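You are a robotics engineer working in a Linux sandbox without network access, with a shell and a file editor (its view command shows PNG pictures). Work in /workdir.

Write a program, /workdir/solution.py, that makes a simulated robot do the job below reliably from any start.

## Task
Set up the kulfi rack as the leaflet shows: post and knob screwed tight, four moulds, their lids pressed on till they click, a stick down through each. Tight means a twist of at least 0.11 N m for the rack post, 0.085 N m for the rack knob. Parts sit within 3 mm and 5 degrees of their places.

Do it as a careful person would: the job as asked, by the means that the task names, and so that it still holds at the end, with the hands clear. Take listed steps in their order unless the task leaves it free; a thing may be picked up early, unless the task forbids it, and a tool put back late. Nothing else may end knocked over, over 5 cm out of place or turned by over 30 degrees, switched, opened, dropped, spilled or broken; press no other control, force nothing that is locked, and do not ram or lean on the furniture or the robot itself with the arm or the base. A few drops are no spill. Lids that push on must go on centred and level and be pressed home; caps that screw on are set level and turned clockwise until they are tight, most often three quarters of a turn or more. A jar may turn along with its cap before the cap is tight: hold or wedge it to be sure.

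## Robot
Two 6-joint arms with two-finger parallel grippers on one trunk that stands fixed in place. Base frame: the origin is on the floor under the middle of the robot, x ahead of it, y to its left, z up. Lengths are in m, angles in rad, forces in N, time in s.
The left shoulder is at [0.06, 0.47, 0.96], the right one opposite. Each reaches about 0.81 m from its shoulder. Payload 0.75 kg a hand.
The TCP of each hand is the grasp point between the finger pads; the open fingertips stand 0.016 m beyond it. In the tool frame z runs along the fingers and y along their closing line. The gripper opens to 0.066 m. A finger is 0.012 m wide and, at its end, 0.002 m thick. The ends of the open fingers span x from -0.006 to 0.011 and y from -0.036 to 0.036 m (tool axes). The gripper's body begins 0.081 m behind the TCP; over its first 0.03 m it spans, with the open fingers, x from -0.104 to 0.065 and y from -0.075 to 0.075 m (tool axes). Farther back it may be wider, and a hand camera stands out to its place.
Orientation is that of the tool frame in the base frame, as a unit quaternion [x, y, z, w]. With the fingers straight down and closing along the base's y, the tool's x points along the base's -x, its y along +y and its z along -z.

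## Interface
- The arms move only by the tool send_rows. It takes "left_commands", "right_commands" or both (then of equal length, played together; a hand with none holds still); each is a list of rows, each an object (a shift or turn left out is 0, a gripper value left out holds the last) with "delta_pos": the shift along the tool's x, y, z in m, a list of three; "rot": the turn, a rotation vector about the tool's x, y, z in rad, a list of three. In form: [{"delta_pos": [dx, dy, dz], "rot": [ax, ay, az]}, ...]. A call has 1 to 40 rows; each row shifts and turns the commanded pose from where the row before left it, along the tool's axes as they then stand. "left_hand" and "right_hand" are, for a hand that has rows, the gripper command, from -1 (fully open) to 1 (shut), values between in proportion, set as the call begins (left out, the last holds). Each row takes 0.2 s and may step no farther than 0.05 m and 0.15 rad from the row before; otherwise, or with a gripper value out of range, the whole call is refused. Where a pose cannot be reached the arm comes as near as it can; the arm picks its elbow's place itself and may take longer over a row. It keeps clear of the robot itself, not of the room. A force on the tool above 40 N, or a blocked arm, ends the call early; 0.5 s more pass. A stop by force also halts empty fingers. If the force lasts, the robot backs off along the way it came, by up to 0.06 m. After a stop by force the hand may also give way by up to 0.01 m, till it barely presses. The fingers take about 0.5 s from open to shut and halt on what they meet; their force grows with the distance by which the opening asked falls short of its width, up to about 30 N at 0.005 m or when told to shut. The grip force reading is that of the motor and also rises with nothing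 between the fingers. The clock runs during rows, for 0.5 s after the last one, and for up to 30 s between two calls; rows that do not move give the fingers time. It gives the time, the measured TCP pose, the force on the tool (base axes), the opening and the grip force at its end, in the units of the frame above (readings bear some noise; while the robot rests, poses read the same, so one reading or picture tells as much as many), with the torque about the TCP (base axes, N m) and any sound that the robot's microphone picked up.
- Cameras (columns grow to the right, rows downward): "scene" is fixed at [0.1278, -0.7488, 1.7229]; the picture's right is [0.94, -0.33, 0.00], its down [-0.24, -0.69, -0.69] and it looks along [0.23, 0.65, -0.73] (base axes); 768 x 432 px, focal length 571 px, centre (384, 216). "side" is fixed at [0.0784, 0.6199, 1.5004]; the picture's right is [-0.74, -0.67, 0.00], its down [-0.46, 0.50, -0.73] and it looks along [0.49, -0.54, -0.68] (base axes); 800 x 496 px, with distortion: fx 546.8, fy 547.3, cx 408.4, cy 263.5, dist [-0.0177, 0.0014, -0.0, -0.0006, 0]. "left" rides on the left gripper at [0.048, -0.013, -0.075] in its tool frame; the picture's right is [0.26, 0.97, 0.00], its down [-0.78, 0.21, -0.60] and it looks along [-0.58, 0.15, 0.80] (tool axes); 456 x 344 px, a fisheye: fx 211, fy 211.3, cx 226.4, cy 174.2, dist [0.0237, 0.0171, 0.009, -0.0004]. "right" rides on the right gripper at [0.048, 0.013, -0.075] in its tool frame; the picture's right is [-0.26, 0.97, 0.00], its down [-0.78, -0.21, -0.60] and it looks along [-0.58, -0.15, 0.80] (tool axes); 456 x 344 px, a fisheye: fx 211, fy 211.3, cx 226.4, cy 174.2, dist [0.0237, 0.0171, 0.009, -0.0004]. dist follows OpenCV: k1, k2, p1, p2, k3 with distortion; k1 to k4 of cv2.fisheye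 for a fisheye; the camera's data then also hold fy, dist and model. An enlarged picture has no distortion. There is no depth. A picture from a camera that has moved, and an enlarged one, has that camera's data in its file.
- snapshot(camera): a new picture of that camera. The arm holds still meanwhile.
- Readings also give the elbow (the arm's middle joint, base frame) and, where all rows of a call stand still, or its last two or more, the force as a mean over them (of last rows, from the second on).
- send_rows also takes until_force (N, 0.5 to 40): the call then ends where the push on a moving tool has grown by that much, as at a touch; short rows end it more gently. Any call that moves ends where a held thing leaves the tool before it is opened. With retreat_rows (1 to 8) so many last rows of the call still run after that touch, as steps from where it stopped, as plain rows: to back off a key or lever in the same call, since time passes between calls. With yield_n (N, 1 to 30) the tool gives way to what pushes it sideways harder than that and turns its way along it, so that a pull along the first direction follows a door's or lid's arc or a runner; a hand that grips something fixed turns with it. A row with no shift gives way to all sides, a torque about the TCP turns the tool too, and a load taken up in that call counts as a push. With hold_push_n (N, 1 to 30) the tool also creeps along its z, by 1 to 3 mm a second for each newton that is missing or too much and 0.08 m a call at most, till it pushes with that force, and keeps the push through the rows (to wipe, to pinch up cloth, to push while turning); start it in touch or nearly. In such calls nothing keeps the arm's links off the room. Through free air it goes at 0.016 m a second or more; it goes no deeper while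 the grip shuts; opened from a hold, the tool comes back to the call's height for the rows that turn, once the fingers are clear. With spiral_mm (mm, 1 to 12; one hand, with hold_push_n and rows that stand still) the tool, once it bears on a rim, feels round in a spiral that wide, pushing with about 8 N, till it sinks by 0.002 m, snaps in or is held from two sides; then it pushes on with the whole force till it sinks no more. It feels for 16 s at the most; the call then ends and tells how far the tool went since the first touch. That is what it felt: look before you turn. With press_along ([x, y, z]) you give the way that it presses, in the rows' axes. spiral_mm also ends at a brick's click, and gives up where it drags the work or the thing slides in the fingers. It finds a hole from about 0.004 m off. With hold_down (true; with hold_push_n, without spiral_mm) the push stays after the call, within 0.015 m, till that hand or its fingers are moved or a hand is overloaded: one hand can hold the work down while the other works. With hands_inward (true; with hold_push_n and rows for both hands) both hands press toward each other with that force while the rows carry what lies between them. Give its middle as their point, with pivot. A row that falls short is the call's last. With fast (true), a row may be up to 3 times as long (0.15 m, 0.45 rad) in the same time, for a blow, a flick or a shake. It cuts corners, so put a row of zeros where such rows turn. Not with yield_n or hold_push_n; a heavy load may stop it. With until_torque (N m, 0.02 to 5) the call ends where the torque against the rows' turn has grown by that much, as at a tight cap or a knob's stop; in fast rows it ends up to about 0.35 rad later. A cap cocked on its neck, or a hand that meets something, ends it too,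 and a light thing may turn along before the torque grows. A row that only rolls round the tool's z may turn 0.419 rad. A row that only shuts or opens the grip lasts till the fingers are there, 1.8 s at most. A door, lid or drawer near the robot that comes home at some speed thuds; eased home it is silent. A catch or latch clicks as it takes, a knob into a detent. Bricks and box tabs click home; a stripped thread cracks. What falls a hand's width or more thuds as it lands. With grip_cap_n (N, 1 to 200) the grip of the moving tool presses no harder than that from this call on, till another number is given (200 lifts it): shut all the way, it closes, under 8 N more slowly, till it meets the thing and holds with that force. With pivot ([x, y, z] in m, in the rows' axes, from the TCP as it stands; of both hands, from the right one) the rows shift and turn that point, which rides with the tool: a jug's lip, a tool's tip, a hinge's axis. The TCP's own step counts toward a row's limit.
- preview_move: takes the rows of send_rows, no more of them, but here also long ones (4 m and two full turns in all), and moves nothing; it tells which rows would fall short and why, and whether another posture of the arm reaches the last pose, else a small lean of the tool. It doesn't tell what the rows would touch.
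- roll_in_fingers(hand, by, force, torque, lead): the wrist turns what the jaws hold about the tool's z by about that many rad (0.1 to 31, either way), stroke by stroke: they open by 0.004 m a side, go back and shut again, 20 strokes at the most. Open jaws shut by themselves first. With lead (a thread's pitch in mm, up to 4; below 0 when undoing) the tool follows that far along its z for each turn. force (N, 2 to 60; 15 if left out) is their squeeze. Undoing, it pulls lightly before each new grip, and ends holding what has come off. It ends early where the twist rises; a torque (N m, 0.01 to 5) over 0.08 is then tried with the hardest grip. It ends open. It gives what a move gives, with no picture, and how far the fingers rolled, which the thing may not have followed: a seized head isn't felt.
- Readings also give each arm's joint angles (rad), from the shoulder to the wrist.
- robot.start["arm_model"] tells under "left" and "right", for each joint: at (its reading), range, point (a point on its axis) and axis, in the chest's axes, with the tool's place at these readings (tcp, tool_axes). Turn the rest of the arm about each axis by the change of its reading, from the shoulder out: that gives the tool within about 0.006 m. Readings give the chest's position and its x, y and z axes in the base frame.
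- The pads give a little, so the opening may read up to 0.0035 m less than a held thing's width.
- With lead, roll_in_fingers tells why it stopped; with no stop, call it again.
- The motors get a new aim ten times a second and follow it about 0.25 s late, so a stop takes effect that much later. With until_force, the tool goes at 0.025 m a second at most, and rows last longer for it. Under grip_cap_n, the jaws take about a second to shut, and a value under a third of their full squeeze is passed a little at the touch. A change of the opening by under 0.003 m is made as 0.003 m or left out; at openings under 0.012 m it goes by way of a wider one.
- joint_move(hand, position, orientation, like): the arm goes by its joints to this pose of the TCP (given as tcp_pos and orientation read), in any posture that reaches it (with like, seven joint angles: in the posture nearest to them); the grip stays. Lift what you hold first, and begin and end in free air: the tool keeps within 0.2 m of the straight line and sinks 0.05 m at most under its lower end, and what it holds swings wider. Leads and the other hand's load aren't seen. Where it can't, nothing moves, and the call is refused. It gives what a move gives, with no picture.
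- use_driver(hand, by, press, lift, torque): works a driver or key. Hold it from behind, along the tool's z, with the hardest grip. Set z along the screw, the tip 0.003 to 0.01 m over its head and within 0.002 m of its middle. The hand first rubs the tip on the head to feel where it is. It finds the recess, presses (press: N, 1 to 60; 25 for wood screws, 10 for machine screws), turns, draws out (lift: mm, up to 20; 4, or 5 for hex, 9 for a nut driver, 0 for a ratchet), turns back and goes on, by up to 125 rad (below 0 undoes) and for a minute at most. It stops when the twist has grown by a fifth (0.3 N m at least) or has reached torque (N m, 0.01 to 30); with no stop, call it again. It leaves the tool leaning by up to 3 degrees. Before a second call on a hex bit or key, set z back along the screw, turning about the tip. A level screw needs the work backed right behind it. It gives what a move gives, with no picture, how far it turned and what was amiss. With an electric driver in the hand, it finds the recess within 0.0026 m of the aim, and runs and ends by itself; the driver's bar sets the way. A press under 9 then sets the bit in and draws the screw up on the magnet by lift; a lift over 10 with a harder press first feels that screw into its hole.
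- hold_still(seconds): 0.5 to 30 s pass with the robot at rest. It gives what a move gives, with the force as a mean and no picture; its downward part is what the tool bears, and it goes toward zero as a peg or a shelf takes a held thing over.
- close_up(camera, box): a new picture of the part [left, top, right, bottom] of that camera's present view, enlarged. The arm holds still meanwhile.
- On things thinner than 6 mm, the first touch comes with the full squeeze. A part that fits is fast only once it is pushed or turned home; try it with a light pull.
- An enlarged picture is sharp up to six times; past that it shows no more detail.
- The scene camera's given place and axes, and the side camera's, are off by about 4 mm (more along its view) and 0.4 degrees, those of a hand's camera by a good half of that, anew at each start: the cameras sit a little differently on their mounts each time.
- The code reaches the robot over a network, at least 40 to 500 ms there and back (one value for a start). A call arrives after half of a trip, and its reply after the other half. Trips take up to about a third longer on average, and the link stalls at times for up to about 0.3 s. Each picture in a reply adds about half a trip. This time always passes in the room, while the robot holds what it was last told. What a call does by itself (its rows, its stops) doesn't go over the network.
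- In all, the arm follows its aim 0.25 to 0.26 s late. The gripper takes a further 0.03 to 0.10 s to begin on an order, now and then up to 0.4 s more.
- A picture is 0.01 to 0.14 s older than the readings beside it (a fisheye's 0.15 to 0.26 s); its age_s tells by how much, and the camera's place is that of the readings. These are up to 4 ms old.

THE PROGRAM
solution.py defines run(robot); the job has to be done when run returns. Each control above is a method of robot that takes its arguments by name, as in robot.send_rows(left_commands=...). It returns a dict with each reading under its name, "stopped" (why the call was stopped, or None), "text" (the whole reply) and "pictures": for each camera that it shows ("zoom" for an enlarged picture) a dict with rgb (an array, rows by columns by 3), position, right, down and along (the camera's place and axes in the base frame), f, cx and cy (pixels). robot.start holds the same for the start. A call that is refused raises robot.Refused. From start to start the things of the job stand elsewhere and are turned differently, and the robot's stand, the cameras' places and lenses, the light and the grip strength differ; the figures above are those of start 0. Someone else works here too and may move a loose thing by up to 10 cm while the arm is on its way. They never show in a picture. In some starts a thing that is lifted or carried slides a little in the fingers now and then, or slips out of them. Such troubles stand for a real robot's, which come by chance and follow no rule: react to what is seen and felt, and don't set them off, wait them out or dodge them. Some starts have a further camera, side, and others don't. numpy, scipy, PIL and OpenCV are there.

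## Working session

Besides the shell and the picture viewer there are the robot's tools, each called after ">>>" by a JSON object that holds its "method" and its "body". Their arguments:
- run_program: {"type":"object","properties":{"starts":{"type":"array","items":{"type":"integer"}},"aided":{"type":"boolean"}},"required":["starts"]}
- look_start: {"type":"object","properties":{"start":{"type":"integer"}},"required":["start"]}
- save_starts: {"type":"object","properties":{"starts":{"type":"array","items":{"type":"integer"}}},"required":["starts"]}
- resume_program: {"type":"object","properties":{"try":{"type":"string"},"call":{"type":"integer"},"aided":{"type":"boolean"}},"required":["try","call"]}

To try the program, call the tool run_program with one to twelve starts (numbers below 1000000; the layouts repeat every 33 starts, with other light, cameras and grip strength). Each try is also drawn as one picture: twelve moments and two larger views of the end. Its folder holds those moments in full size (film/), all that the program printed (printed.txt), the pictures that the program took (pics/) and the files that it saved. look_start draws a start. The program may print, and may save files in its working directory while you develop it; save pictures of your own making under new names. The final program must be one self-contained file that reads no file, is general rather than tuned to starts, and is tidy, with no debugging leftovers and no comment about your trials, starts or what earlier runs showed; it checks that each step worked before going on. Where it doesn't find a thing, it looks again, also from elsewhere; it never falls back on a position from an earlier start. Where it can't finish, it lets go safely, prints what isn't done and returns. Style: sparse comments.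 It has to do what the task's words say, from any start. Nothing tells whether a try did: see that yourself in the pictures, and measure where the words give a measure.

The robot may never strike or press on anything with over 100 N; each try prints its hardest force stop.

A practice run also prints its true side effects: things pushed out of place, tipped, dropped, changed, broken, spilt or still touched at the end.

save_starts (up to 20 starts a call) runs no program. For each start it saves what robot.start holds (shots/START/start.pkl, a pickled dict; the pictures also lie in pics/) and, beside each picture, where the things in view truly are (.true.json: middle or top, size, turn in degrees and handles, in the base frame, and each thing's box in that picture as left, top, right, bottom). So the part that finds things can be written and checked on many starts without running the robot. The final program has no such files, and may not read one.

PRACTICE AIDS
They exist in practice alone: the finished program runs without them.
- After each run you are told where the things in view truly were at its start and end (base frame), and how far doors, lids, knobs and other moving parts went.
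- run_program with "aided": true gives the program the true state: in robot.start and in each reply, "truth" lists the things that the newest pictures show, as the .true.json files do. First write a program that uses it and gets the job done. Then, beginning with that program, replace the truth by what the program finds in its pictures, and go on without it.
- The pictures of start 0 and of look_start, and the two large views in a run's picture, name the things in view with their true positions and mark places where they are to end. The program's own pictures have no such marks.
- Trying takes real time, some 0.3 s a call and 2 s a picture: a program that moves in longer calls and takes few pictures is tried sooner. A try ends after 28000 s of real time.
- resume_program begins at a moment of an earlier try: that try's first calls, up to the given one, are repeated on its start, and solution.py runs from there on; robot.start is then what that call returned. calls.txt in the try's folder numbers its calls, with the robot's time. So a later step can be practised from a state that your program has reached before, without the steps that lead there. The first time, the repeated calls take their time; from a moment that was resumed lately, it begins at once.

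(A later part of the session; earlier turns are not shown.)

```bash
cd /workdir; cat dev/arm.py dev/plan.py
```

```text
# ---------------------------------------------------------------- arms

UPPER_ARM, FOREARM, HAND = .3059, .3, .1997
WRIST_TO_TOOL = np.array([[0., 0, 1], [0, 1, 0], [-1, 0, 0]])
WIDEST = .066


def pointing(heading, tilt, roll=0.):
    """Tool axes: fingers down, tipped forward toward the heading, rolled about themselves (degrees)."""
    heading, tilt, roll = np.radians([heading, tilt, roll])
    return about(2, heading) @ about(1, -tilt) @ np.diag([-1., 1, -1]) @ about(2, roll)


def about(axis, a):
    c, s = np.cos(a), np.sin(a)
    return np.array([[1, 0, 0], [0, c, -s], [0, s, c]] if axis == 0 else
                    [[c, 0, s], [0, 1, 0], [-s, 0, c]] if axis == 1 else [[c, -s, 0], [s, c, 0], [0, 0, 1]])


def beyond(value, limit, scale):
    return (np.maximum(value - limit, 0) / scale) ** 2


class Arm:
    """One arm with its camera. Poses are true ones; the readings are corrected by a Kalman filter."""

    # joint offsets, sag of four joints, camera mount, shift against the board, and what is left near the present pose
    SPREAD = np.r_[.02, .02, .02, .05, .04, .05, .002, .003, .01, .01, [.003] * 3, [.004] * 3,
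                   .008, .008, .003, [.0008] * 3, [.002] * 3]

    def __init__(self, robot, name):
        self.robot, self.name = robot, name
        model, chest = robot.start['arm_model'][name], np.array(robot.start['chest position'])
        self.shoulder = chest + model['point'][1]
        tool = Pose(chest + model['tcp'], Rotation.from_matrix(np.array(model['tool_axes']).T).as_matrix())
        self.lens = View(robot.start['pictures'][name])
        self.mount = tool.inv @ self.lens.read
        self.palm = [loft(sections, np.sign(self.mount.p[1])) for sections in PALM]
        self.state, self.cov = np.zeros(len(self.SPREAD)), np.diag(self.SPREAD ** 2)
        self.read, self.aim, self.shunned = tool, None, []
        self.slack, self.side = np.zeros(6), np.zeros(6)
        self.tool, self.part, self.clear = Body('tool', []), None, 0.
        self.note(robot.start)

    def joints(self, pose):
        """Joint angles for a pose (the arm taken as straight where it is out of reach), and the wrist's distance."""
        d = pose.p - HAND * pose.z - self.shoulder
        far, heading = np.linalg.norm(d), np.arctan2(d[1], d[0])
        bend = np.arccos(np.clip((far ** 2 - UPPER_ARM ** 2 - FOREARM ** 2) / (2 * UPPER_ARM * FOREARM), -1, 1))
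        lean = np.arctan2(np.hypot(d[0], d[1]), d[2]) - np.arctan2(FOREARM * np.sin(bend), UPPER_ARM + FOREARM * np.cos(bend))
        M = (about(2, heading) @ about(1, lean + bend - np.pi / 2)).T @ pose.R @ WRIST_TO_TOOL.T
        return np.array([heading, lean, bend, np.arctan2(M[1, 0], -M[2, 0]), np.arccos(np.clip(M[0, 0], -1, 1)),
                         np.arctan2(M[0, 1], M[0, 2])]), far

    def chain(self, q):
        """The tool's pose, and a point on and the direction of each joint's axis."""
        R, p, points, axes = np.eye(3), self.shoulder, [], []
        for a, axis, length in zip(q - [0, np.pi / 2, 0, 0, 0, 0], (2, 1, 1, 0, 1, 0), (0, UPPER_ARM, 0, FOREARM, 0, HAND)):
            points.append(p)
            axes.append(R[:, axis])
            R = R @ about(axis, a)
            p = p + length * R[:, 0]
        return Pose(p, R @ WRIST_TO_TOOL), np.array(points), np.array(axes)

    def strain(self, pose):
        """What a pose costs for being near the arm's limits, or near one where it was stopped; infinite beyond the limits."""
        q, far = self.joints(pose)
        near = np.array([far, -far, q[1], abs(q[3]), -q[4], q[4], abs(q[5])])
        if (near > [.597, -.2, 1.36, 2.7, -.25, 2.05, 2.85]).any():
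            return np.inf
        stops = sum(np.linalg.norm(pose.p - bad.p) < .04 and np.trace(pose.R @ bad.R.T) > 2.85 for bad in self.shunned)
        return beyond(near, [.55, -.3, 1.15, 1.5, -.6, 1.8, 1.6], [.025, .08, .15, 1.2, .3, .25, 1.2]).sum() + 2 * stops

    def bodies(self, pose, opening):
        """Fingertips, the rest of the hand, and the forearm."""
        elbow, wrist = self.chain(self.joints(pose)[0])[1][3:5]
        return [Body('tips', fingers(opening)[:2], pose), Body('hand', fingers(opening)[2:] + self.palm, pose),
                Body('forearm', LINK, Pose(elbow, swing(Z, wrist - elbow)))]

    def loads(self, q):
        tool, points, axes = self.chain(q)
        weights = [(.8, (points[1] + points[2]) / 2), (.7, (points[2] + 2 * points[4]) / 3), (.75, tool @ [-.02, 0, -.1])]
        moments = np.array([9.81 * sum(m * (c - points[j]) for m, c in weights[min(j - 1, 2):]) for j in range(1, 5)])
        return moments[:, 0] * axes[1:5, 1] - moments[:, 1] * axes[1:5, 0]

    def corrected(self, read, state):
        q = self.joints(read)[0]
        true = self.chain(q + state[:6] + np.r_[0, state[6:10] * self.loads(q), 0])[0]
        return (true @ (self.chain(q)[0].inv @ read)).shifted(state[16:19]).twisted(state[19:])

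    def eye(self, state):
        return self.mount.twisted(state[10:16])

    @property
    def pose(self):
        return self.tool.pose

    def as_read(self, pose):
        read = pose
        for _ in range(4):
            read = read.twisted(self.corrected(read, self.state).twist_to(pose))
        return read

    def camera(self):
        """The camera's pose, and how it hangs on the filter's state."""
        states = self.state + np.eye(len(self.state) + 1, len(self.state), -1) * 1e-5
        at = [self.corrected(self.read, s) @ self.eye(s) for s in states]
        return at[0], np.array([at[0].twist_to(other) for other in at[1:]]).T / 1e-5

    def learn(self, H, change, cov):
        """Takes over a picture's estimate: H @ state has changed by so much and now has this covariance."""
        before = H @ self.cov @ H.T
        gain = self.cov @ H.T @ np.linalg.inv(before)
        self.state = self.state + gain @ change
        self.cov = self.cov - gain @ (before - cov) @ gain.T
        self.tool.pose = self.corrected(self.read, self.state)

    def take(self, read):
        moved = self.read.twist_to(read)
        way = np.linalg.norm(moved[:3]) / .15 + np.linalg.norm(moved[3:]) / .8
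        kept = np.r_[np.ones(19), np.full(6, np.exp(-way))]
        self.state, self.read, self.angles = self.state * kept, read, self.joints(read)[0]
        self.cov = self.cov * np.outer(kept, kept) + np.diag((1 - kept ** 2) * self.SPREAD ** 2)
        self.cov[16:18, 16:18] += np.eye(2) * .0003 ** 2
        self.tool.pose = self.corrected(read, self.state)

    def note(self, reply):
        self.reply, n = reply, self.name
        self.take(Pose(reply[n + '_tcp_pos'], Rotation.from_quat(reply[n + '_orientation']).as_matrix()))
        self.opening, self.squeeze, self.force = reply[n + '_opening'], reply[n + '_grasp_force'], np.array(reply[n + '_force'])
        return reply

    def send(self, aims, opening=None, turn=.145):
        """Commands a row for each aim, or more where the step is too long."""
        grip = {} if opening is None else {self.name + '_hand': float(np.clip(1 - 2 * opening / WIDEST, -1, 1))}
        rows = []
        for aim in aims:
            t = self.aim.twist_to(aim)
            n = int(max(np.linalg.norm(t[:3]) / .048, np.linalg.norm(t[3:]) / turn)) + 1
            rows += [{'delta_pos': (t[:3] / n @ self.aim.toward(aim, i / n).R).tolist(),
                      'rot': (t[3:] / n @ self.aim.R).tolist()} for i in range(n)]
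            self.aim = aim
        aim, self.aim = self.aim, None
        for i in range(0, len(rows), 40):
            self.note(self.robot.send_rows(**{self.name + '_commands': rows[i:i + 40]}, **grip))
            trace(self, aim, 'send', len(rows), opening is not None and f'open {opening:.3f}')  #D
            if self.part and not self.holds(self.part):
                raise Trouble(f'the {self.part.name} has left the fingers')
            if self.reply['stopped'] or 'out of reach' in self.reply['text']:
                self.shunned.append(self.pose)
                raise Trouble(f'the {self.name} arm was stopped')
        self.aim = aim

    def holds(self, part):
        return .2 * part.width < self.opening < part.width + .005

    def torques(self, q, force):
        tool, points, axes = self.chain(q)
        return (axes * np.cross(tool.p - points, force)).sum(1)

    def play(self, q, push=0):
        """How far the command has to lead each joint against its load, and half the width of its dead band."""
        load = np.r_[0, self.loads(q), 0] - push
        return (self.slack - [0, .004, 0, 0, 0, 0] - load * [0, .0032, .0013, .003, .009, 0],
                [.0015, .005, .003, .002, .003, .002] + abs(load) * [0, .0018, .0006, 0, 0, 0])

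    def sync(self):
        """Makes the commanded pose known again; where that is refused, the hand rises a little first."""
        for _ in range(5):
            if self.aim:
                return
            aim, like = self.chain(self.angles + self.play(self.angles)[0])[0], self.reply[self.name + '_joint angles']
            try:
                self.note(self.robot.joint_move(hand=self.name, position=aim.p.tolist(), like=like,
                                                orientation=Rotation.from_matrix(aim.R).as_quat().tolist()))
                self.aim, self.side = aim, np.zeros(6)
            except self.robot.Refused:
                self.note(self.robot.send_rows(**{self.name + '_commands': [{'delta_pos': (.02 * Z @ self.read.R).tolist()}]}))
            trace(self, aim, 'sync', bool(self.aim))  #D
        raise Trouble(f'the {self.name} arm is stuck')

    def follow(self, path, still=1, free=True, opening=None):
        """Goes through joint angles as read, leading each joint by its friction, which it learns in free air."""
        start = turning = self.angles
        aims = []
        for q in path:
            sag, band = self.play(q)
            self.side = np.where(abs(q - turning) > .0005 + .15 * band, np.sign(q - turning), self.side)
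            step = ((q - turning) * self.side > 0) * (q - turning)
            turning = turning + step
            self.slack *= np.exp(-np.linalg.norm(step[:3]) / 2)
            aims.append(self.chain(q + sag + self.side * band)[0])
        self.send(aims + aims[-1:] * still, opening)
        miss = path[-1] - self.angles
        friction(self, free, start, path[-1])  #D
        if free and np.linalg.norm(self.chain(path[-1])[0].p - self.read.p) > .025:
            raise Trouble(f'the {self.name} arm did not arrive')
        if free:
            moving = (miss * self.side > 0) | (abs(self.angles - start) > .003)
            self.slack += np.clip([.35, .6, .5, .15, .3, .15] * miss * moving, -.008, .008)

    def press(self, pose, newtons):
        """Leans toward a pose so as to push straight down there with about that force."""
        q = self.joints(self.as_read(pose))[0]
        push = self.torques(q, -Z * newtons)
        sag, band = self.play(q, push)
        self.side = np.where(abs(push) > .2, np.sign(push), self.side)
        aim = self.chain(q + sag + self.side * band)[0]
        self.send([self.aim.toward(aim, share) for share in (.25, .5, .75, 1, 1)])

    def move(self, *poses, step=.004, **options):
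        """Goes in straight lines."""
        reads = [self.read]
        for goal in map(self.as_read, poses):
            at, t = reads[-1], reads[-1].twist_to(goal)
            n = int(max(np.linalg.norm(t[:3]) / step, np.linalg.norm(t[3:]) / .1)) + 1
            reads += [at.twisted(t * (i + 1) / n) for i in range(n)]
        self.follow([self.joints(read)[0] for read in reads[1:]], **options)

    def sweep(self, *corners):
        """Joint angles along straight lines between the corners, about a row apart."""
        path = []
        for a, b in zip(corners, corners[1:]):
            n = int(np.max(abs(b - a) / [.07, .07, .1, .13, .12, .14])) + 1
            path += list(np.linspace(a, b, n + 1)[1:])
        return path

    def settle(self, pose, within=.001, height=.002):
        for _ in range(3):
            self.move(pose)
            miss = self.pose.twist_to(pose)
            if np.hypot(*miss[:2]) < within and abs(miss[2]) < height and np.linalg.norm(miss[3:]) < .02:
                return

    def roll(self, angle, step=.4, sink=0., press=0., opening=None):
        """Sets the grip, goes in by press and turns the wrist alone, sinking for each radian; returns the angle made."""
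        n, before = int(abs(angle) / step) + 1, self.angles[5]
        aims = [self.aim] * (opening is not None) * 5 + [self.aim @ Pose(Z * press)]
        self.send(aims + [aims[-1] @ Pose(Z * sink * a, about(2, a)) for a in np.linspace(0, angle, n + 1)[1:]], opening, .41)
        return self.angles[5] - before

    def grip(self, opening):
        self.send([self.aim] * 4, opening)

    def picture(self, focus=None):
        """The camera's view, or the part of it around a focus (point, radius)."""
        box = None
        if focus:
            Q = self.camera()[0].inv @ focus[0]
            half = np.clip(self.lens.f[0] * focus[1] / np.linalg.norm(Q), 38, 150)
            middle = np.clip(self.lens.px(Q), half, self.lens.size - half)
            box = np.r_[middle - half, middle + half].astype(int).tolist()
        reply = self.robot.close_up(camera=self.name, box=box) if box else self.robot.snapshot(camera=self.name)
        view = View(reply['pictures']['zoom' if box else self.name])
        self.take(view.read @ self.mount.inv)
        record(self, reply['pictures']['zoom' if box else self.name], box, reply)  #D
        return view
# ---------------------------------------------------------------- planning

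class Room:
    """What a hand has to keep clear of; the fingertips may come close to the things in floor."""

    def __init__(self, bodies, floor):
        self.all, self.floor = Obstacles(bodies), Obstacles([b for b in bodies if b in floor])
        self.rest = Obstacles([b for b in bodies if b not in floor])

    def gap(self, arm, pose, opening, least=.002):
        tips, *hand = arm.bodies(pose, opening)
        gap = self.all.gap(hand, .014, least)
        if gap > least:
            gap = min(self.rest.gap([tips], gap, least), self.floor.gap([tips], .006) + .0085)
        return gap

    def best(self, arm, poses, opening, lifts=(0, .02, .05), extra=lambda pose: 0, limit=np.inf):
        """The cheapest of the poses, counting the way down to it, and its cost."""
        strains = [max(arm.strain(pose.lifted(h)) for h in (lifts[0], lifts[-1])) + extra(pose) for pose in poses]
        found = None
        for i in np.argsort(strains):
            cost = strains[i]
            for h in lifts:
                if cost < limit:
                    gap = self.gap(arm, poses[i].lifted(h), opening)
                    cost = max(cost, strains[i] + beyond(-gap, -.014, .005) if gap > .003 else np.inf)
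            if cost < limit:
                found, limit = poses[i], cost
        return found, limit if found else np.inf


def route(arm, goal, bodies, opening):
    """Joint angles on a free way to the goal."""
    obstacles, ends = Obstacles(bodies), (arm.pose, goal)
    first, last = (arm.joints(pose)[0] for pose in ends)

    def gap(pose, least=-1):
        load = [arm.part.at(pose @ arm.part.local)] if arm.part else []
        return obstacles.gap(arm.bodies(pose, opening) + load, .045, least)

    spare = [gap(pose) - .003 for pose in ends]
    lift, fold, rng = np.eye(6)[1], np.array([0, -1, 1.2, 0, 0, 0]), np.random.default_rng(0)
    ways = [(first - a * lift, last - b * lift) for a, b in ((0, 0), (.08, .08), (0, .16), (.16, 0), (.16, .16), (.28, .28))]
    ways += [(first - a * lift, first - a * lift + b * fold, last - a * lift + b * fold, last - a * lift)
             for a in (.1, .25) for b in (.3, .6)]
    backs = [[arm.joints(end.shifted(d))[0] for d in (Z * .05 - end.z * .05, Z * .12 - end.z * .1)] for end in ends]
    ways += [(a, b) for a in backs[0] for b in backs[1]] + [(*backs[0], *backs[1][::-1])]
    for a, b, share in rng.uniform(0, [.3, .3, 1], (25, 3)):
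        middle = first + share * (last - first) - .3 * lift + rng.normal(0, [.25, .2, .3, .2, .3, .2])
        ways.append((first - a * lift, np.clip(middle, [-2, -.9, .3, -2.7, .25, -2.8], [2, 1.3, 2.5, 2.7, 2.05, 2.8]), last - b * lift))
    for (margin, growth), way in product(((.04, .3), (.02, .15), (.01, .03))[not arm.part:], ways):
        path = arm.sweep(first, *way, last)
        for q in sorted(path, key=lambda q: rng.random()):
            pose = arm.chain(q)[0]
            need = min(margin, *(s + growth * np.linalg.norm(pose.p - end.p) for s, end in zip(spare, ends)))
            if gap(pose, need) < need:
                break
        else:
            return path
    log('no way', spare, obstacles.nearest, first, last)  #D
    return None
```

```bash
cd /workdir; sed -n 1,480p dev/job.py
```

```text
# ---------------------------------------------------------------- the parts

def flat(shift, turn=.002):
    """The spread of a thing that stays on its support."""
    return np.diag([shift, shift, .0003, .002, .002, turn])


def loose(shift, turn):
    return np.diag([shift] * 3 + [turn] * 3)


def bearing(a, b):
    return np.degrees(np.arctan2(b[1] - a[1], b[0] - a[0]))


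def apart(a, b):
    return np.hypot(a[0] - b[0], a[1] - b[1])


def turns(step, end=360):
    return [Pose(R=about(2, a)) for a in np.radians(np.arange(0, end, step))]


def lowered(pose, board):
    """The pose set down on the board or, beside it, on the table."""
    at = board.inv @ pose.p
    return pose.shifted(-Z * (at[2] + .012 * (abs(at[:2]) > BOARD_HALF).any()))


FALLEN = loose(.004, .1)
BENCH = (-.2, .26), (-.52, .48)


class Part(Body):
    """A round part with its axis along z.

    It is gripped at height, where it is width thick, depth beyond the TCP, with the hand leaning by one of tilts.
    Its foot goes in by entry till it sits at level over the rack's base; it may be let go drops above that.
    Lying about, it is looked for at middle over the board, and its axis leans by about one of leans.
    """
    foot, drops, entry, doubt = np.zeros(3), (0,), 0, flat(.002)

    def __init__(self, pose=None):
        super().__init__(type(self).__name__.lower(), self.pieces, pose or Pose())
        self.lost, self.hole, self.turned = pose is None, None, 0

    @property
    def opening(self):
        return min(self.width + (.012 if self.doubt is FALLEN else .02), .06)

    @property
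    def upright(self):
        return self.pose.z[2] > .85

    def approaches(self):
        """The tilts to try; a negative one has the hand rolled half round."""
        return self.tilts if self.upright else [*range(self.tilts[0], 116, 10), -90]

    def grasps(self, tilt):
        R = pointing(0, tilt)
        return [turn @ Pose(Z * self.height - R @ [.0025, 0, self.depth], R) for turn in turns(15)]

    def rest(self, lean):
        """Its pose on a flat top, with its axis leaning toward x by so many degrees."""
        R = about(1, np.radians(lean))
        P = self.at(Pose(R=R)).points
        return Pose([-(P[:, 0].min() + P[:, 0].max()) / 2 * bool(lean), 0, -P[:, 2].min()], R)

    def stances(self, board):
        """The upright poses that it can have at its place."""
        return [lowered(self.pose, board)]

    def tumbles(self, base):
        """The poses that it can have fallen into on a base."""
        return [base @ turn @ self.rest(lean) for lean in self.leans if lean for turn in turns(180 if self.leans[0] else 30)]


class Post(Part):
    pieces, height, width, depth, tilts, leans = POST, .087, .022, .003, range(30, 80, 10), (86, 72, 100)
    level, entry, middle, catch, thread = PLATE, .0083, .01, .0038, 25


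class Knob(Part):
    pieces, height, width, depth, tilts, leans = KNOB, .02, .036, .008, range(10, 70, 10), (0, 62, 90, 165)
    level, entry, middle, catch, thread = PLATE + .1, .009, .02, .0026, 38


class Mould(Part):
    pieces, height, width, depth, tilts, leans = MOULD, .0135, .0438, .008, range(70, 120, 5), (78, 62, 94)
    level, entry, middle, foot, drops = PLATE, .0828, .018, -Z * .0828, (.004, .012, .02, .03)

    def approaches(self):
        return [*self.tilts, -90]


class Lid(Part):
    pieces, height, width, tilts, leans = LID, .018, .0146, range(0, 75, 5), (0, 25)
    level, entry, middle = PLATE + .0036, .0108, .011

    def approaches(self):
        return self.tilts

    def grasps(self, tilt):
        R = pointing(0, tilt)
        at = Z * (.0148 - (R @ [.0084, 0, .016])[2]) - (R @ [.0035, 0, .0135]) * [1, 1, 0]
        return [turn @ Pose(at, R) for turn in turns(15)]

    def stances(self, board):
        """Across the board's edge a lid tips over till its rim is on the table."""
        at = (board.inv @ self.pose @ (Z * self.middle)) * [1, 1, 0]
        axis = np.argmax(abs(at[:2]) - BOARD_HALF)
        out, over = np.eye(3)[axis] * np.sign(at[axis]), abs(at[axis]) - BOARD_HALF[axis]
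        found = [Pose(at - Z * .012 * (over > .02))] * int(over < .006 or over > .024)
        if -.003 < over < .032:
            tilt = np.arcsin(.012 / (.0253 + max(over - .004, 0)))
            R = rot(np.cross(Z, out) * tilt)
            found.append(Pose(at - out * over + R @ out * (over - self.middle * np.sin(tilt)) / np.cos(tilt), R))
        return [board @ pose for pose in found]


class Stick(Part):
    pieces, height, width, depth, tilts, leans = STICK, .123, .005, .008, range(10, 70, 10), (90, 74, 106)
    level, entry, middle, doubt = PLATE - .0786, .1045, .0025, np.diag([.002, .002, .0005, .04, .04, .001])

    def stances(self, board):
        """In the post's block a stick leans to some side."""
        hole = board @ STORES['post'][0]
        return [hole @ turn @ Pose(-X * .0045, about(1, .29)) for turn in turns(20)] + [hole]


class Rack(Body):
    height = PLATE

    def __init__(self):
        super().__init__('rack', RACK)
        self.lost = True


# ---------------------------------------------------------------- seeing and going

class Cell:
    """The two arms and what they know of the bench."""

    def __init__(self, robot):
        self.robot = robot
        self.arms = self.left, self.right = Arm(robot, 'left'), Arm(robot, 'right')
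        self.board, self.rack = Body('board', BOARD), Rack()
        self.table, self.blocks, self.cradles, backdrop = (Body(name, pieces, carrier=self.board) for name, pieces in (
            ('table', TABLE), ('blocks', BLOCKS), ('cradles', CRADLES), ('backdrop', BACKDROP)))
        self.fixed = [self.board, self.blocks, self.table, self.cradles, backdrop, Body('stand', STAND)]
        self.parts = [kind() for kind in [Post, Knob] + [Mould, Lid, Stick] * 4]
        self.sight = None

    def other(self, arm):
        return self.right if arm is self.left else self.left

    def things(self, but=()):
        return [b for b in self.fixed + [self.rack] + self.parts if b not in but and not (b.lost or b.carrier and b.carrier.lost)]

    def unused(self, kind):
        return [part for part in self.parts if isinstance(part, kind) and part.carrier is None]

    def placed(self, kind):
        return [part for part in self.parts if isinstance(part, kind) and part.carrier is self.rack]

    def open_holes(self, kind):
        """The places in the rack that are ready for a part of that kind."""
        under = {Knob: Post, Lid: Mould, Stick: Lid}.get(kind)
        ready = [part.hole for part in self.placed(under)] if under else [(0, 0)] if kind is Post else HOLES
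        return [hole for hole in ready if hole not in [part.hole for part in self.placed(kind)]]

    def seat(self, kind, hole):
        return self.rack.pose @ Pose([*hole, kind.level])

    def room(self, but=(), floor=()):
        return Room(self.things(but), [self.board, self.table, self.cradles, *floor])

    def look(self, arm, free=None, only=None, focus=None):
        """Corrects the arm, and the free bodies, by a picture; a focus (point, radius) enlarges it."""
        view, free, other = arm.picture(focus), free or {}, self.other(arm)
        pose, H = arm.camera()
        camera, tool = Body('camera', [], pose), arm.pose
        arm.tool.ride(camera)
        hands = other.bodies(other.pose, other.opening) + [Body('fingers', fingers(arm.opening), carrier=arm.tool)]
        traced = only or [self.board, self.blocks, self.rack] + [b for b in self.parts if b.carrier in (None, self.rack)]
        fit = Fit(view, camera, self.things() + hands, {camera: np.linalg.cholesky(H @ arm.cov @ H.T), **free}, traced + list(free))
        self.sight = Sight(view, camera.pose, [b.at(b.pose) for b in hands + [arm.part, other.part] if b])
        arm.tool.carrier, arm.tool.local = None, tool
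        if fit.weight.sum() > .2 * len(fit.weight):
            arm.learn(H, pose.twist_to(camera.pose), fit.covariance(camera))
        sighted(arm, fit, pose, free)  #D
        return fit

    def calibrate(self, arm):
        """Finds how the camera sits on the hand, from the fingertips."""
        view, pose, H = arm.picture(), arm.eye(arm.state), np.eye(len(arm.state))[10:16]
        camera, tips = Body('camera', [], pose), Body('tips', fingers(arm.opening)[:2])
        bodies = [tips, Body('knuckles', fingers(arm.opening)[2:])]
        fit = Fit(view, camera, bodies, {camera: np.linalg.cholesky(H @ arm.cov @ H.T)}, [tips])
        arm.learn(H, pose.twist_to(camera.pose), fit.covariance(camera))
        log('mount', arm.state[10:16] * 1000, fit.seen(tips))  #D

    def go(self, arm, goal, opening=None, then=(), rank=2):
        """Travels through free air, sending the other arm home if it is in the way there or at the poses that follow."""
        other, width = self.other(arm), max(opening or 0, arm.opening)
        if rank and self.crowds(other, other.pose, [b for pose in (goal, *then) for b in arm.bodies(pose, width)]):
            self.park(other, rank - 1)
        way = lambda: route(arm, goal, self.things([arm.part]) + other.bodies(other.pose, other.opening), width)
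        path = way() or (rank and self.park(other, rank - 1) and way())
        if not path:
            raise Trouble(f'the {arm.name} arm has no free way')
        errors = np.linspace(arm.angles - arm.joints(arm.pose)[0], arm.joints(arm.as_read(goal))[0] - path[-1], len(path) + 1)
        arm.clear = 0
        arm.follow(path + errors[1:], still=2, opening=opening)
        log('  go miss', (arm.pose.twist_to(goal) * 1000).round(), 'q', path[-1].round(2))  #D
        arm.clear = goal.p[2]

    def crowds(self, arm, pose, bodies):
        return bool(bodies) and Obstacles(bodies).gap(arm.bodies(pose, WIDEST), .03, .025) < .025

    def park(self, arm, rank=2):
        side = np.sign(arm.shoulder[1])
        home = Pose([.3, side * .42, 1.04], pointing(-side * 10, 10))
        if np.linalg.norm(arm.pose.p - home.p) > .03:
            self.go(arm, home, rank=rank)
            return True

    def watch(self, arm, points, tilts, fars, but=(), keep=(), extra=lambda pose: 0):
        """Places the arm where it sees the points and is clear of the bodies in keep, and looks; tells whether it could."""
        middle, bodies = points.mean(0), self.things(but) + list(keep)
        poses = [Pose(middle - R[:, 2] * far, R) for far in fars for tilt in tilts
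                 for R in (pointing(bearing(arm.shoulder, middle) + k, tilt) for k in range(-45, 46, 15))]
        here = arm.pose

        def cost(pose):
            if arm.strain(pose) > 6 or self.crowds(arm, pose, list(keep)):
                return np.inf
            seen = Sight(arm.lens, pose @ arm.mount, [Body('fingers', fingers(WIDEST), pose)]).find(points, bodies)[0]
            return 10 * (1 - len(seen) / len(points)) + extra(pose) + 2 * (pose is not here)

        pose, worth = self.room([arm.part]).best(arm, poses + [here], WIDEST, (0, -.01), cost)
        log('watch', arm.name, worth, pose is here)  #D
        if pose and pose is not here:
            self.go(arm, pose, None if arm.part else WIDEST)
        return pose and self.look(arm)

    def refine(self, body, trials, sight, enough=1):
        """Gives the body the pose, out of rough (pose, spread) trials, that the sight bears out best; returns that share."""
        found, body.lost = [], False
        bodies = self.things() + [other for other in sight.hands if other.pieces is not body.pieces]
        for body.pose, spread in trials:
            camera = Body('camera', [], sight.camera)
            fit = Fit(sight.view, camera, bodies, {camera: loose(.0005, .001), body: spread}, [body])
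            found.append((fit.seen(body) - .05 * (spread is FALLEN), body.pose, spread))
            if found[-1][0] > enough:
                break
        share, body.pose, body.doubt = max(found, key=lambda trial: trial[0])
        log('  refine', body.name, body.pose, [round(float(f[0]), 2) for f in found])  #D
        return share

    def find_board(self):
        for attempt in range(3):
            pictures = self.robot.snapshot(camera='scene')['pictures'] if attempt else self.robot.start['pictures']
            sights = [Sight(view, view.read, []) for view in (View(pictures[n]) for n in ('scene', 'side') if n in pictures)]
            chart = Chart(sights, [], Pose(Z * BOARD_TOP), (.05, .85), (-.8, .7), .005)
            score, rough = chart.best(self.board, [Pose(R=about(2, a)) for a in np.arange(-.3, .31, .03)], [0], rim=.03)[0]
            if score > .35:
                found = []
                for sight in sights:
                    self.refine(self.board, [(rough, np.diag([.01, .01, 1e-5, 1e-5, 1e-5, .02]))], sight)
                    found.append(self.board.pose)
                self.board.pose = found[0].toward(found[-1], .5)
                return
            for arm in self.arms:
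                arm.move(Pose(arm.shoulder + [.2, 0, .12 + .05 * attempt], pointing(0, 10)), step=.02)
        raise Trouble('the board is not to be seen')

    def haunts(self, part, sights, least):
        """Groups of trials for a lost part: in the blocks and cradles, lying on the bench or the rack, at its seat."""
        kind, board, rest = type(part), self.board.pose, part.rest(part.leans[0])
        yield from ([(board @ store, kind.doubt)] for store in STORES.get(part.name, []))
        if kind is Stick:
            yield [(pose, kind.doubt) for pose in part.stances(board)]
        tops = [(board, *BENCH), (self.rack.pose.shifted(Z * PLATE), (-.075, .075), (-.075, .075))]
        for top, xs, ys in tops[:2 - self.rack.lost]:
            rests = [turn @ rest for turn in turns(7.5 if part.leans[0] else 360)]
            for score, part.pose in Chart(sights, self.things(), top, xs, ys).best(part, rests, [part.middle], 2):
                log('  found', part.name, score, part.pose)  #D
                if score > least:
                    stances = [] if part.leans[0] else part.stances(top)
                    yield ([(pose, flat(.003)) for pose in stances]
                           + [(pose, FALLEN) for pose in part.tumbles(lowered(part.pose @ rest.inv, top))])
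        yield from ([(self.seat(kind, hole), FALLEN)] for hole in self.open_holes(kind) if not self.rack.lost)

    def locate(self, body, sights, least=.4):
        """Looks in the sights for a thing that is lost."""
        before, best = body.pose, (.38, None, None)
        alike = [other.pose @ (Z * other.height) for other in self.things() if other.name == body.name]
        if body is self.rack:
            found = Chart(sights, self.things(), self.board.pose, *BENCH).best(body, turns(7.5, 90), [.003, PLATE - .001], 2)
            nearest = lambda pose: max((pose @ turn for turn in turns(90)), key=lambda pose: np.trace(pose.R @ before.R.T))
            groups = [[(nearest(pose), flat(.006, .08))] for score, pose in found if score > .2]
        else:
            groups = self.haunts(body, sights, least)
        for trials in groups:
            P = body.at(trials[0][0]).points[::9]
            sight = max(sights, key=lambda sight: len(sight.find(P, self.things())[0]) / np.linalg.norm(sight.camera.p - P[0]))
            share, body.lost = self.refine(body, trials, sight, .6), True
            if share > best[0] and all(np.linalg.norm(body.pose @ (Z * body.height) - p) > .015 for p in alike):
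                best = share, body.pose, body.doubt
            if best[0] > .55:
                break
        body.pose, body.doubt, body.lost = best[1] or before, best[2], not best[1]
        if isinstance(body, Part) and not body.lost:
            self.take_stock(body, before)

    def take_stock(self, part, before):
        """Notes whether a part that was found stands at a seat; a mould or a stick may be home there."""
        if isinstance(part, Stick) and not part.upright and apart(part.pose @ (Z * .135), before.p) < apart(part.pose.p, before.p):
            part.pose = part.pose @ Pose(Z * .135, about(0, np.pi))
        part.hole = None
        for hole in self.open_holes(type(part)):
            seat = self.seat(type(part), hole)
            if part.upright and apart(seat.p, part.pose.p) < .02 and part.pose.p[2] > seat.p[2] - .01:
                part.hole = hole
                if isinstance(part, (Mould, Stick)) and part.pose.p[2] < seat.p[2] + .003 and part.pose.z[2] > np.cos(.12):
                    part.pose = seat
                    part.ride(self.rack)

    def search(self, least=0):
        """Looks over the bench, from least places and more, till all that is lost has been found."""
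        lost = lambda: [body for body in [self.rack] + self.parts if body.lost]
        places = [(.02, -.3), (0, .3), (.1, -.1), (.1, .15), (.14, -.3), (-.12, -.05), (.14, .33), (-.1, -.35), (-.1, .35), (.17, 0)]
        if lost() and not least:
            last = (self.board.pose.inv @ lost()[0].pose.p)[:2]
            places = sorted(places + [last], key=lambda place: apart(place, last))
        sights = []
        for u, v in places:
            if len(sights) >= least and not lost():
                return
            points = self.board.pose @ [(u + i, v + j, .01) for i in (-.07, 0, .07) for j in (-.08, 0, .08)]
            arm = min(self.arms, key=lambda arm: apart(arm.shoulder, points[4]) + .15 * bool(arm.part))
            if not self.watch(arm, points, (0, 15, 30), (.22, .28) if sights or least else (.14, .2)):
                continue
            if len(sights) < min(least, 2):
                self.calibrate(arm)
                self.look(arm)
            if not sights:
                fallen = [part.pose.p for part in self.unused(Mould) if part.lost]
                for part in self.unused(Mould):
                    part.lost = any(apart(part.pose.p, p) < .1 for p in fallen)
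            sights.append(self.sight)
            for body in lost() if len(sights) >= least else ():
                self.locate(body, sights)
        if lost():
            raise Trouble(f'a {lost()[0].name} is not to be found')

    def review(self):
        """Checks in the last sight that the lids and the knob still lie where they did."""
        sight, moved = self.sight, None
        for kind in Lid, Knob:
            parts = [part for part in self.unused(kind) if not part.lost]
            for part in parts:
                i, uv = sight.find(part.pose @ ring(kind.middle, .01)[0], self.things([part]), .5)
                if len(i) > 30 and sum(sight.view.likeness(uv, stuff).mean() for stuff in (GREEN, WOOD)) > .7:
                    part.lost = True
            if parts and not any(part.lost for part in parts):
                chart = Chart([sight], self.things(), self.board.pose, (-.17, .17), (-.42, .42), .004, .5)
                score, stray = chart.best(parts[0], [Pose()], [kind.middle])[0]
                for part in parts if score > .7 else ():
                    part.lost = .03 < apart(part.pose.p, stray.p) < .13
            for part, before in [(part, part.pose) for part in parts if part.lost]:
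                log('MOVED', part.name, part.pose)  #D
                self.locate(part, [sight], .5)
                moved = part if part.lost or apart(part.pose.p, before.p) > .008 else moved
        if moved:
            raise Trouble(f'a {moved.name} has moved')

    def belied(self, fit, body, least):
        return (fit.owner == fit.bodies.index(body)).sum() > 40 and fit.seen(body) < least

    def check_rack(self, fit):
        if self.belied(fit, self.rack, .3):
            self.rack.lost = True
            raise Trouble('the rack is not where it was')


# ---------------------------------------------------------------- handling

class Hands(Cell):
    """Taking, carrying and putting."""

    def grounded(self, part, pose):
        """The hand's pose; fingertips that come down to what the part lies on are set to just touch it."""
        grip = part.pose @ (Z * part.height)
        floor = grip[2] - cast([self.board, self.table, self.rack], grip + Z * .01, -Z[None])[0][0] + .01
        over = (pose @ [(x, y * (part.opening / 2 + .002), .016) for x in (-.0014, .0084) for y in (-1, 1)])[:, 2].min() - floor
        return pose.shifted(-Z * (over + .0012)) if over < .003 else pose

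    def holds(self, arm, parts):
        """The part that is easiest to take, and the ways to do so as (cost, pose of the hand in the part's frame)."""
        def best(part, tilts, limit=np.inf):
            room = self.room([part], [self.rack] * (part.hole is not None or int(part.pose.p[2] > BOARD_TOP + .08)))
            poses = [part.pose @ grasp for tilt in tilts for grasp in part.grasps(tilt)]
            if not part.upright:
                poses = [self.grounded(part, pose) for pose in poses if pose.z[2] < 0]
                poses = [pose for pose in poses if (pose.inv @ part.pose @ (Z * part.height))[2] < .0145]
            return room.best(arm, poses, part.opening, (0, .02, .05), lambda pose: abs(pose.z @ part.pose.z + 1) * 1.5, limit)

        part, limit = parts[0], np.inf
        for other in parts if parts[1:] else ():
            cost = best(other, other.approaches(), limit)[1]
            if cost < limit:
                part, limit = other, cost
        found = [best(part, [tilt], limit + 6) for tilt in part.approaches()]
        return part, sorted(((cost, part.pose.inv @ pose) for pose, cost in found if pose), key=lambda pair: pair[0])

    def berth(self, arm, part, grasp, seat, under=(), limit=np.inf):
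        """The best pose of the hand for letting the part go at a seat, or else on the bench, and its cost."""
        poses = [seat.shifted(Z * drop) @ turn @ grasp for drop in (part.drops if under else (0, .005)) for turn in turns(15)]
        rise = lambda pose: 50 * (pose @ grasp.inv.p - seat.p)[2]
        return self.room([part], under).best(arm, poses, part.opening - .006, np.linspace(0, part.entry + .03, 3), rise, limit)

    def pick(self, arm, part, grasp):
        def at(height):
            return (part.pose @ grasp if part.upright else self.grounded(part, part.pose @ grasp)).lifted(height)

        def check(share):
            if share < .25 or np.abs(before.twist_to(part.pose) * [10, 10, 10, 1, 1, 0]).max() > .15:
                part.lost = share < .4
                raise Trouble(f'the {part.name} is not where it was')

        before = part.pose
        self.go(arm, at(.05), part.opening, [at(0)])
        share = self.look(arm, {part: part.doubt + flat(.002)}).seen(part)
        if isinstance(part, Lid) and part.doubt is not FALLEN and part.pose.p[2] < BOARD_TOP + .02:
            share = self.refine(part, [(pose, flat(.002)) for pose in part.stances(self.board.pose)], self.sight)
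        self.review()
        check(share)
        arm.move(at(.02))
        check(self.look(arm, {part: part.doubt / 2}).seen(part))
        arm.move(at(.005))
        arm.settle(at(0), .0012, .0015)
        log('at grasp', at(0).twist_to(arm.pose) * 1000)  #D
        if np.linalg.norm(arm.pose.p - at(0).p) < .005:
            arm.grip(0)
        if not arm.holds(part):
            arm.shunned.append(arm.pose)
            raise Trouble(f'the fingers missed the {part.name}')
        arm.part, part.cov, part.origin, part.doubt = part, loose(.001, .01) ** 2, part.pose, type(part).doubt
        part.ride(arm.tool)
        arm.clear, part.hole = arm.pose.p[2] + max(.06, (part.hole is not None) * part.entry + .02), None
        arm.move(arm.pose.shifted(Z * (arm.clear - arm.pose.p[2])), step=.006)
        hook(self, arm)  #D
        self.measure(arm, slide=.002, pivot=.05)

    def slipping(self, arm, pose, slide, pivot):
        """The spread of the held part at a pose: it may slide between the pads and pivot about their closing line."""
        shifts, axes = arm.pose.R * [1, .5, 1] * slide, arm.pose.R * [.6, 1, .6] * pivot
        return np.block([[shifts, np.cross(pose.z * arm.part.height, axes.T).T], [0 * axes, axes]])

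    def measure(self, arm, anchors=None, point=None, slide=.0005, pivot=.004):
        """Finds the held part, which may have slid and pivoted by so much or more; given a point, the other hand looks there too."""
        part, before = arm.part, arm.part.local
        A = self.slipping(arm, part.pose, slide, pivot)
        fit = self.look(arm, {part: np.linalg.cholesky(part.cov + A @ A.T)}, anchors)
        if fit.seen(part) < .5:
            fitted, grip = part.local, before @ (Z * part.height)
            poses = [arm.pose @ Pose(grip, about(1, a)) @ Pose(-grip) @ before for a in sorted(np.arange(-1.5, 1.6, .25), key=abs)]
            share = self.refine(part, [(pose, self.slipping(arm, pose, .004, .12)) for pose in poses], self.sight, .62)
            if share > max(fit.seen(part) + .05, .35):
                fit = self.look(arm, {part: self.slipping(arm, part.pose, .0015, .025)}, anchors)
            else:
                part.local = fitted
        depth = np.r_[unit(part.pose.p - fit.camera.pose.p), 0, 0, 0] * .002
        part.cov = fit.covariance(part) + np.outer(depth, depth) + loose(.0003, .003) ** 2
        if part.local.z @ before.z < np.cos(.2):
            raise Trouble(f'the {part.name} has turned in the fingers')
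        if point is not None:
            part.cov = self.look(self.other(arm), {part: np.linalg.cholesky(part.cov)}, anchors, (point, .035)).covariance(part)
```

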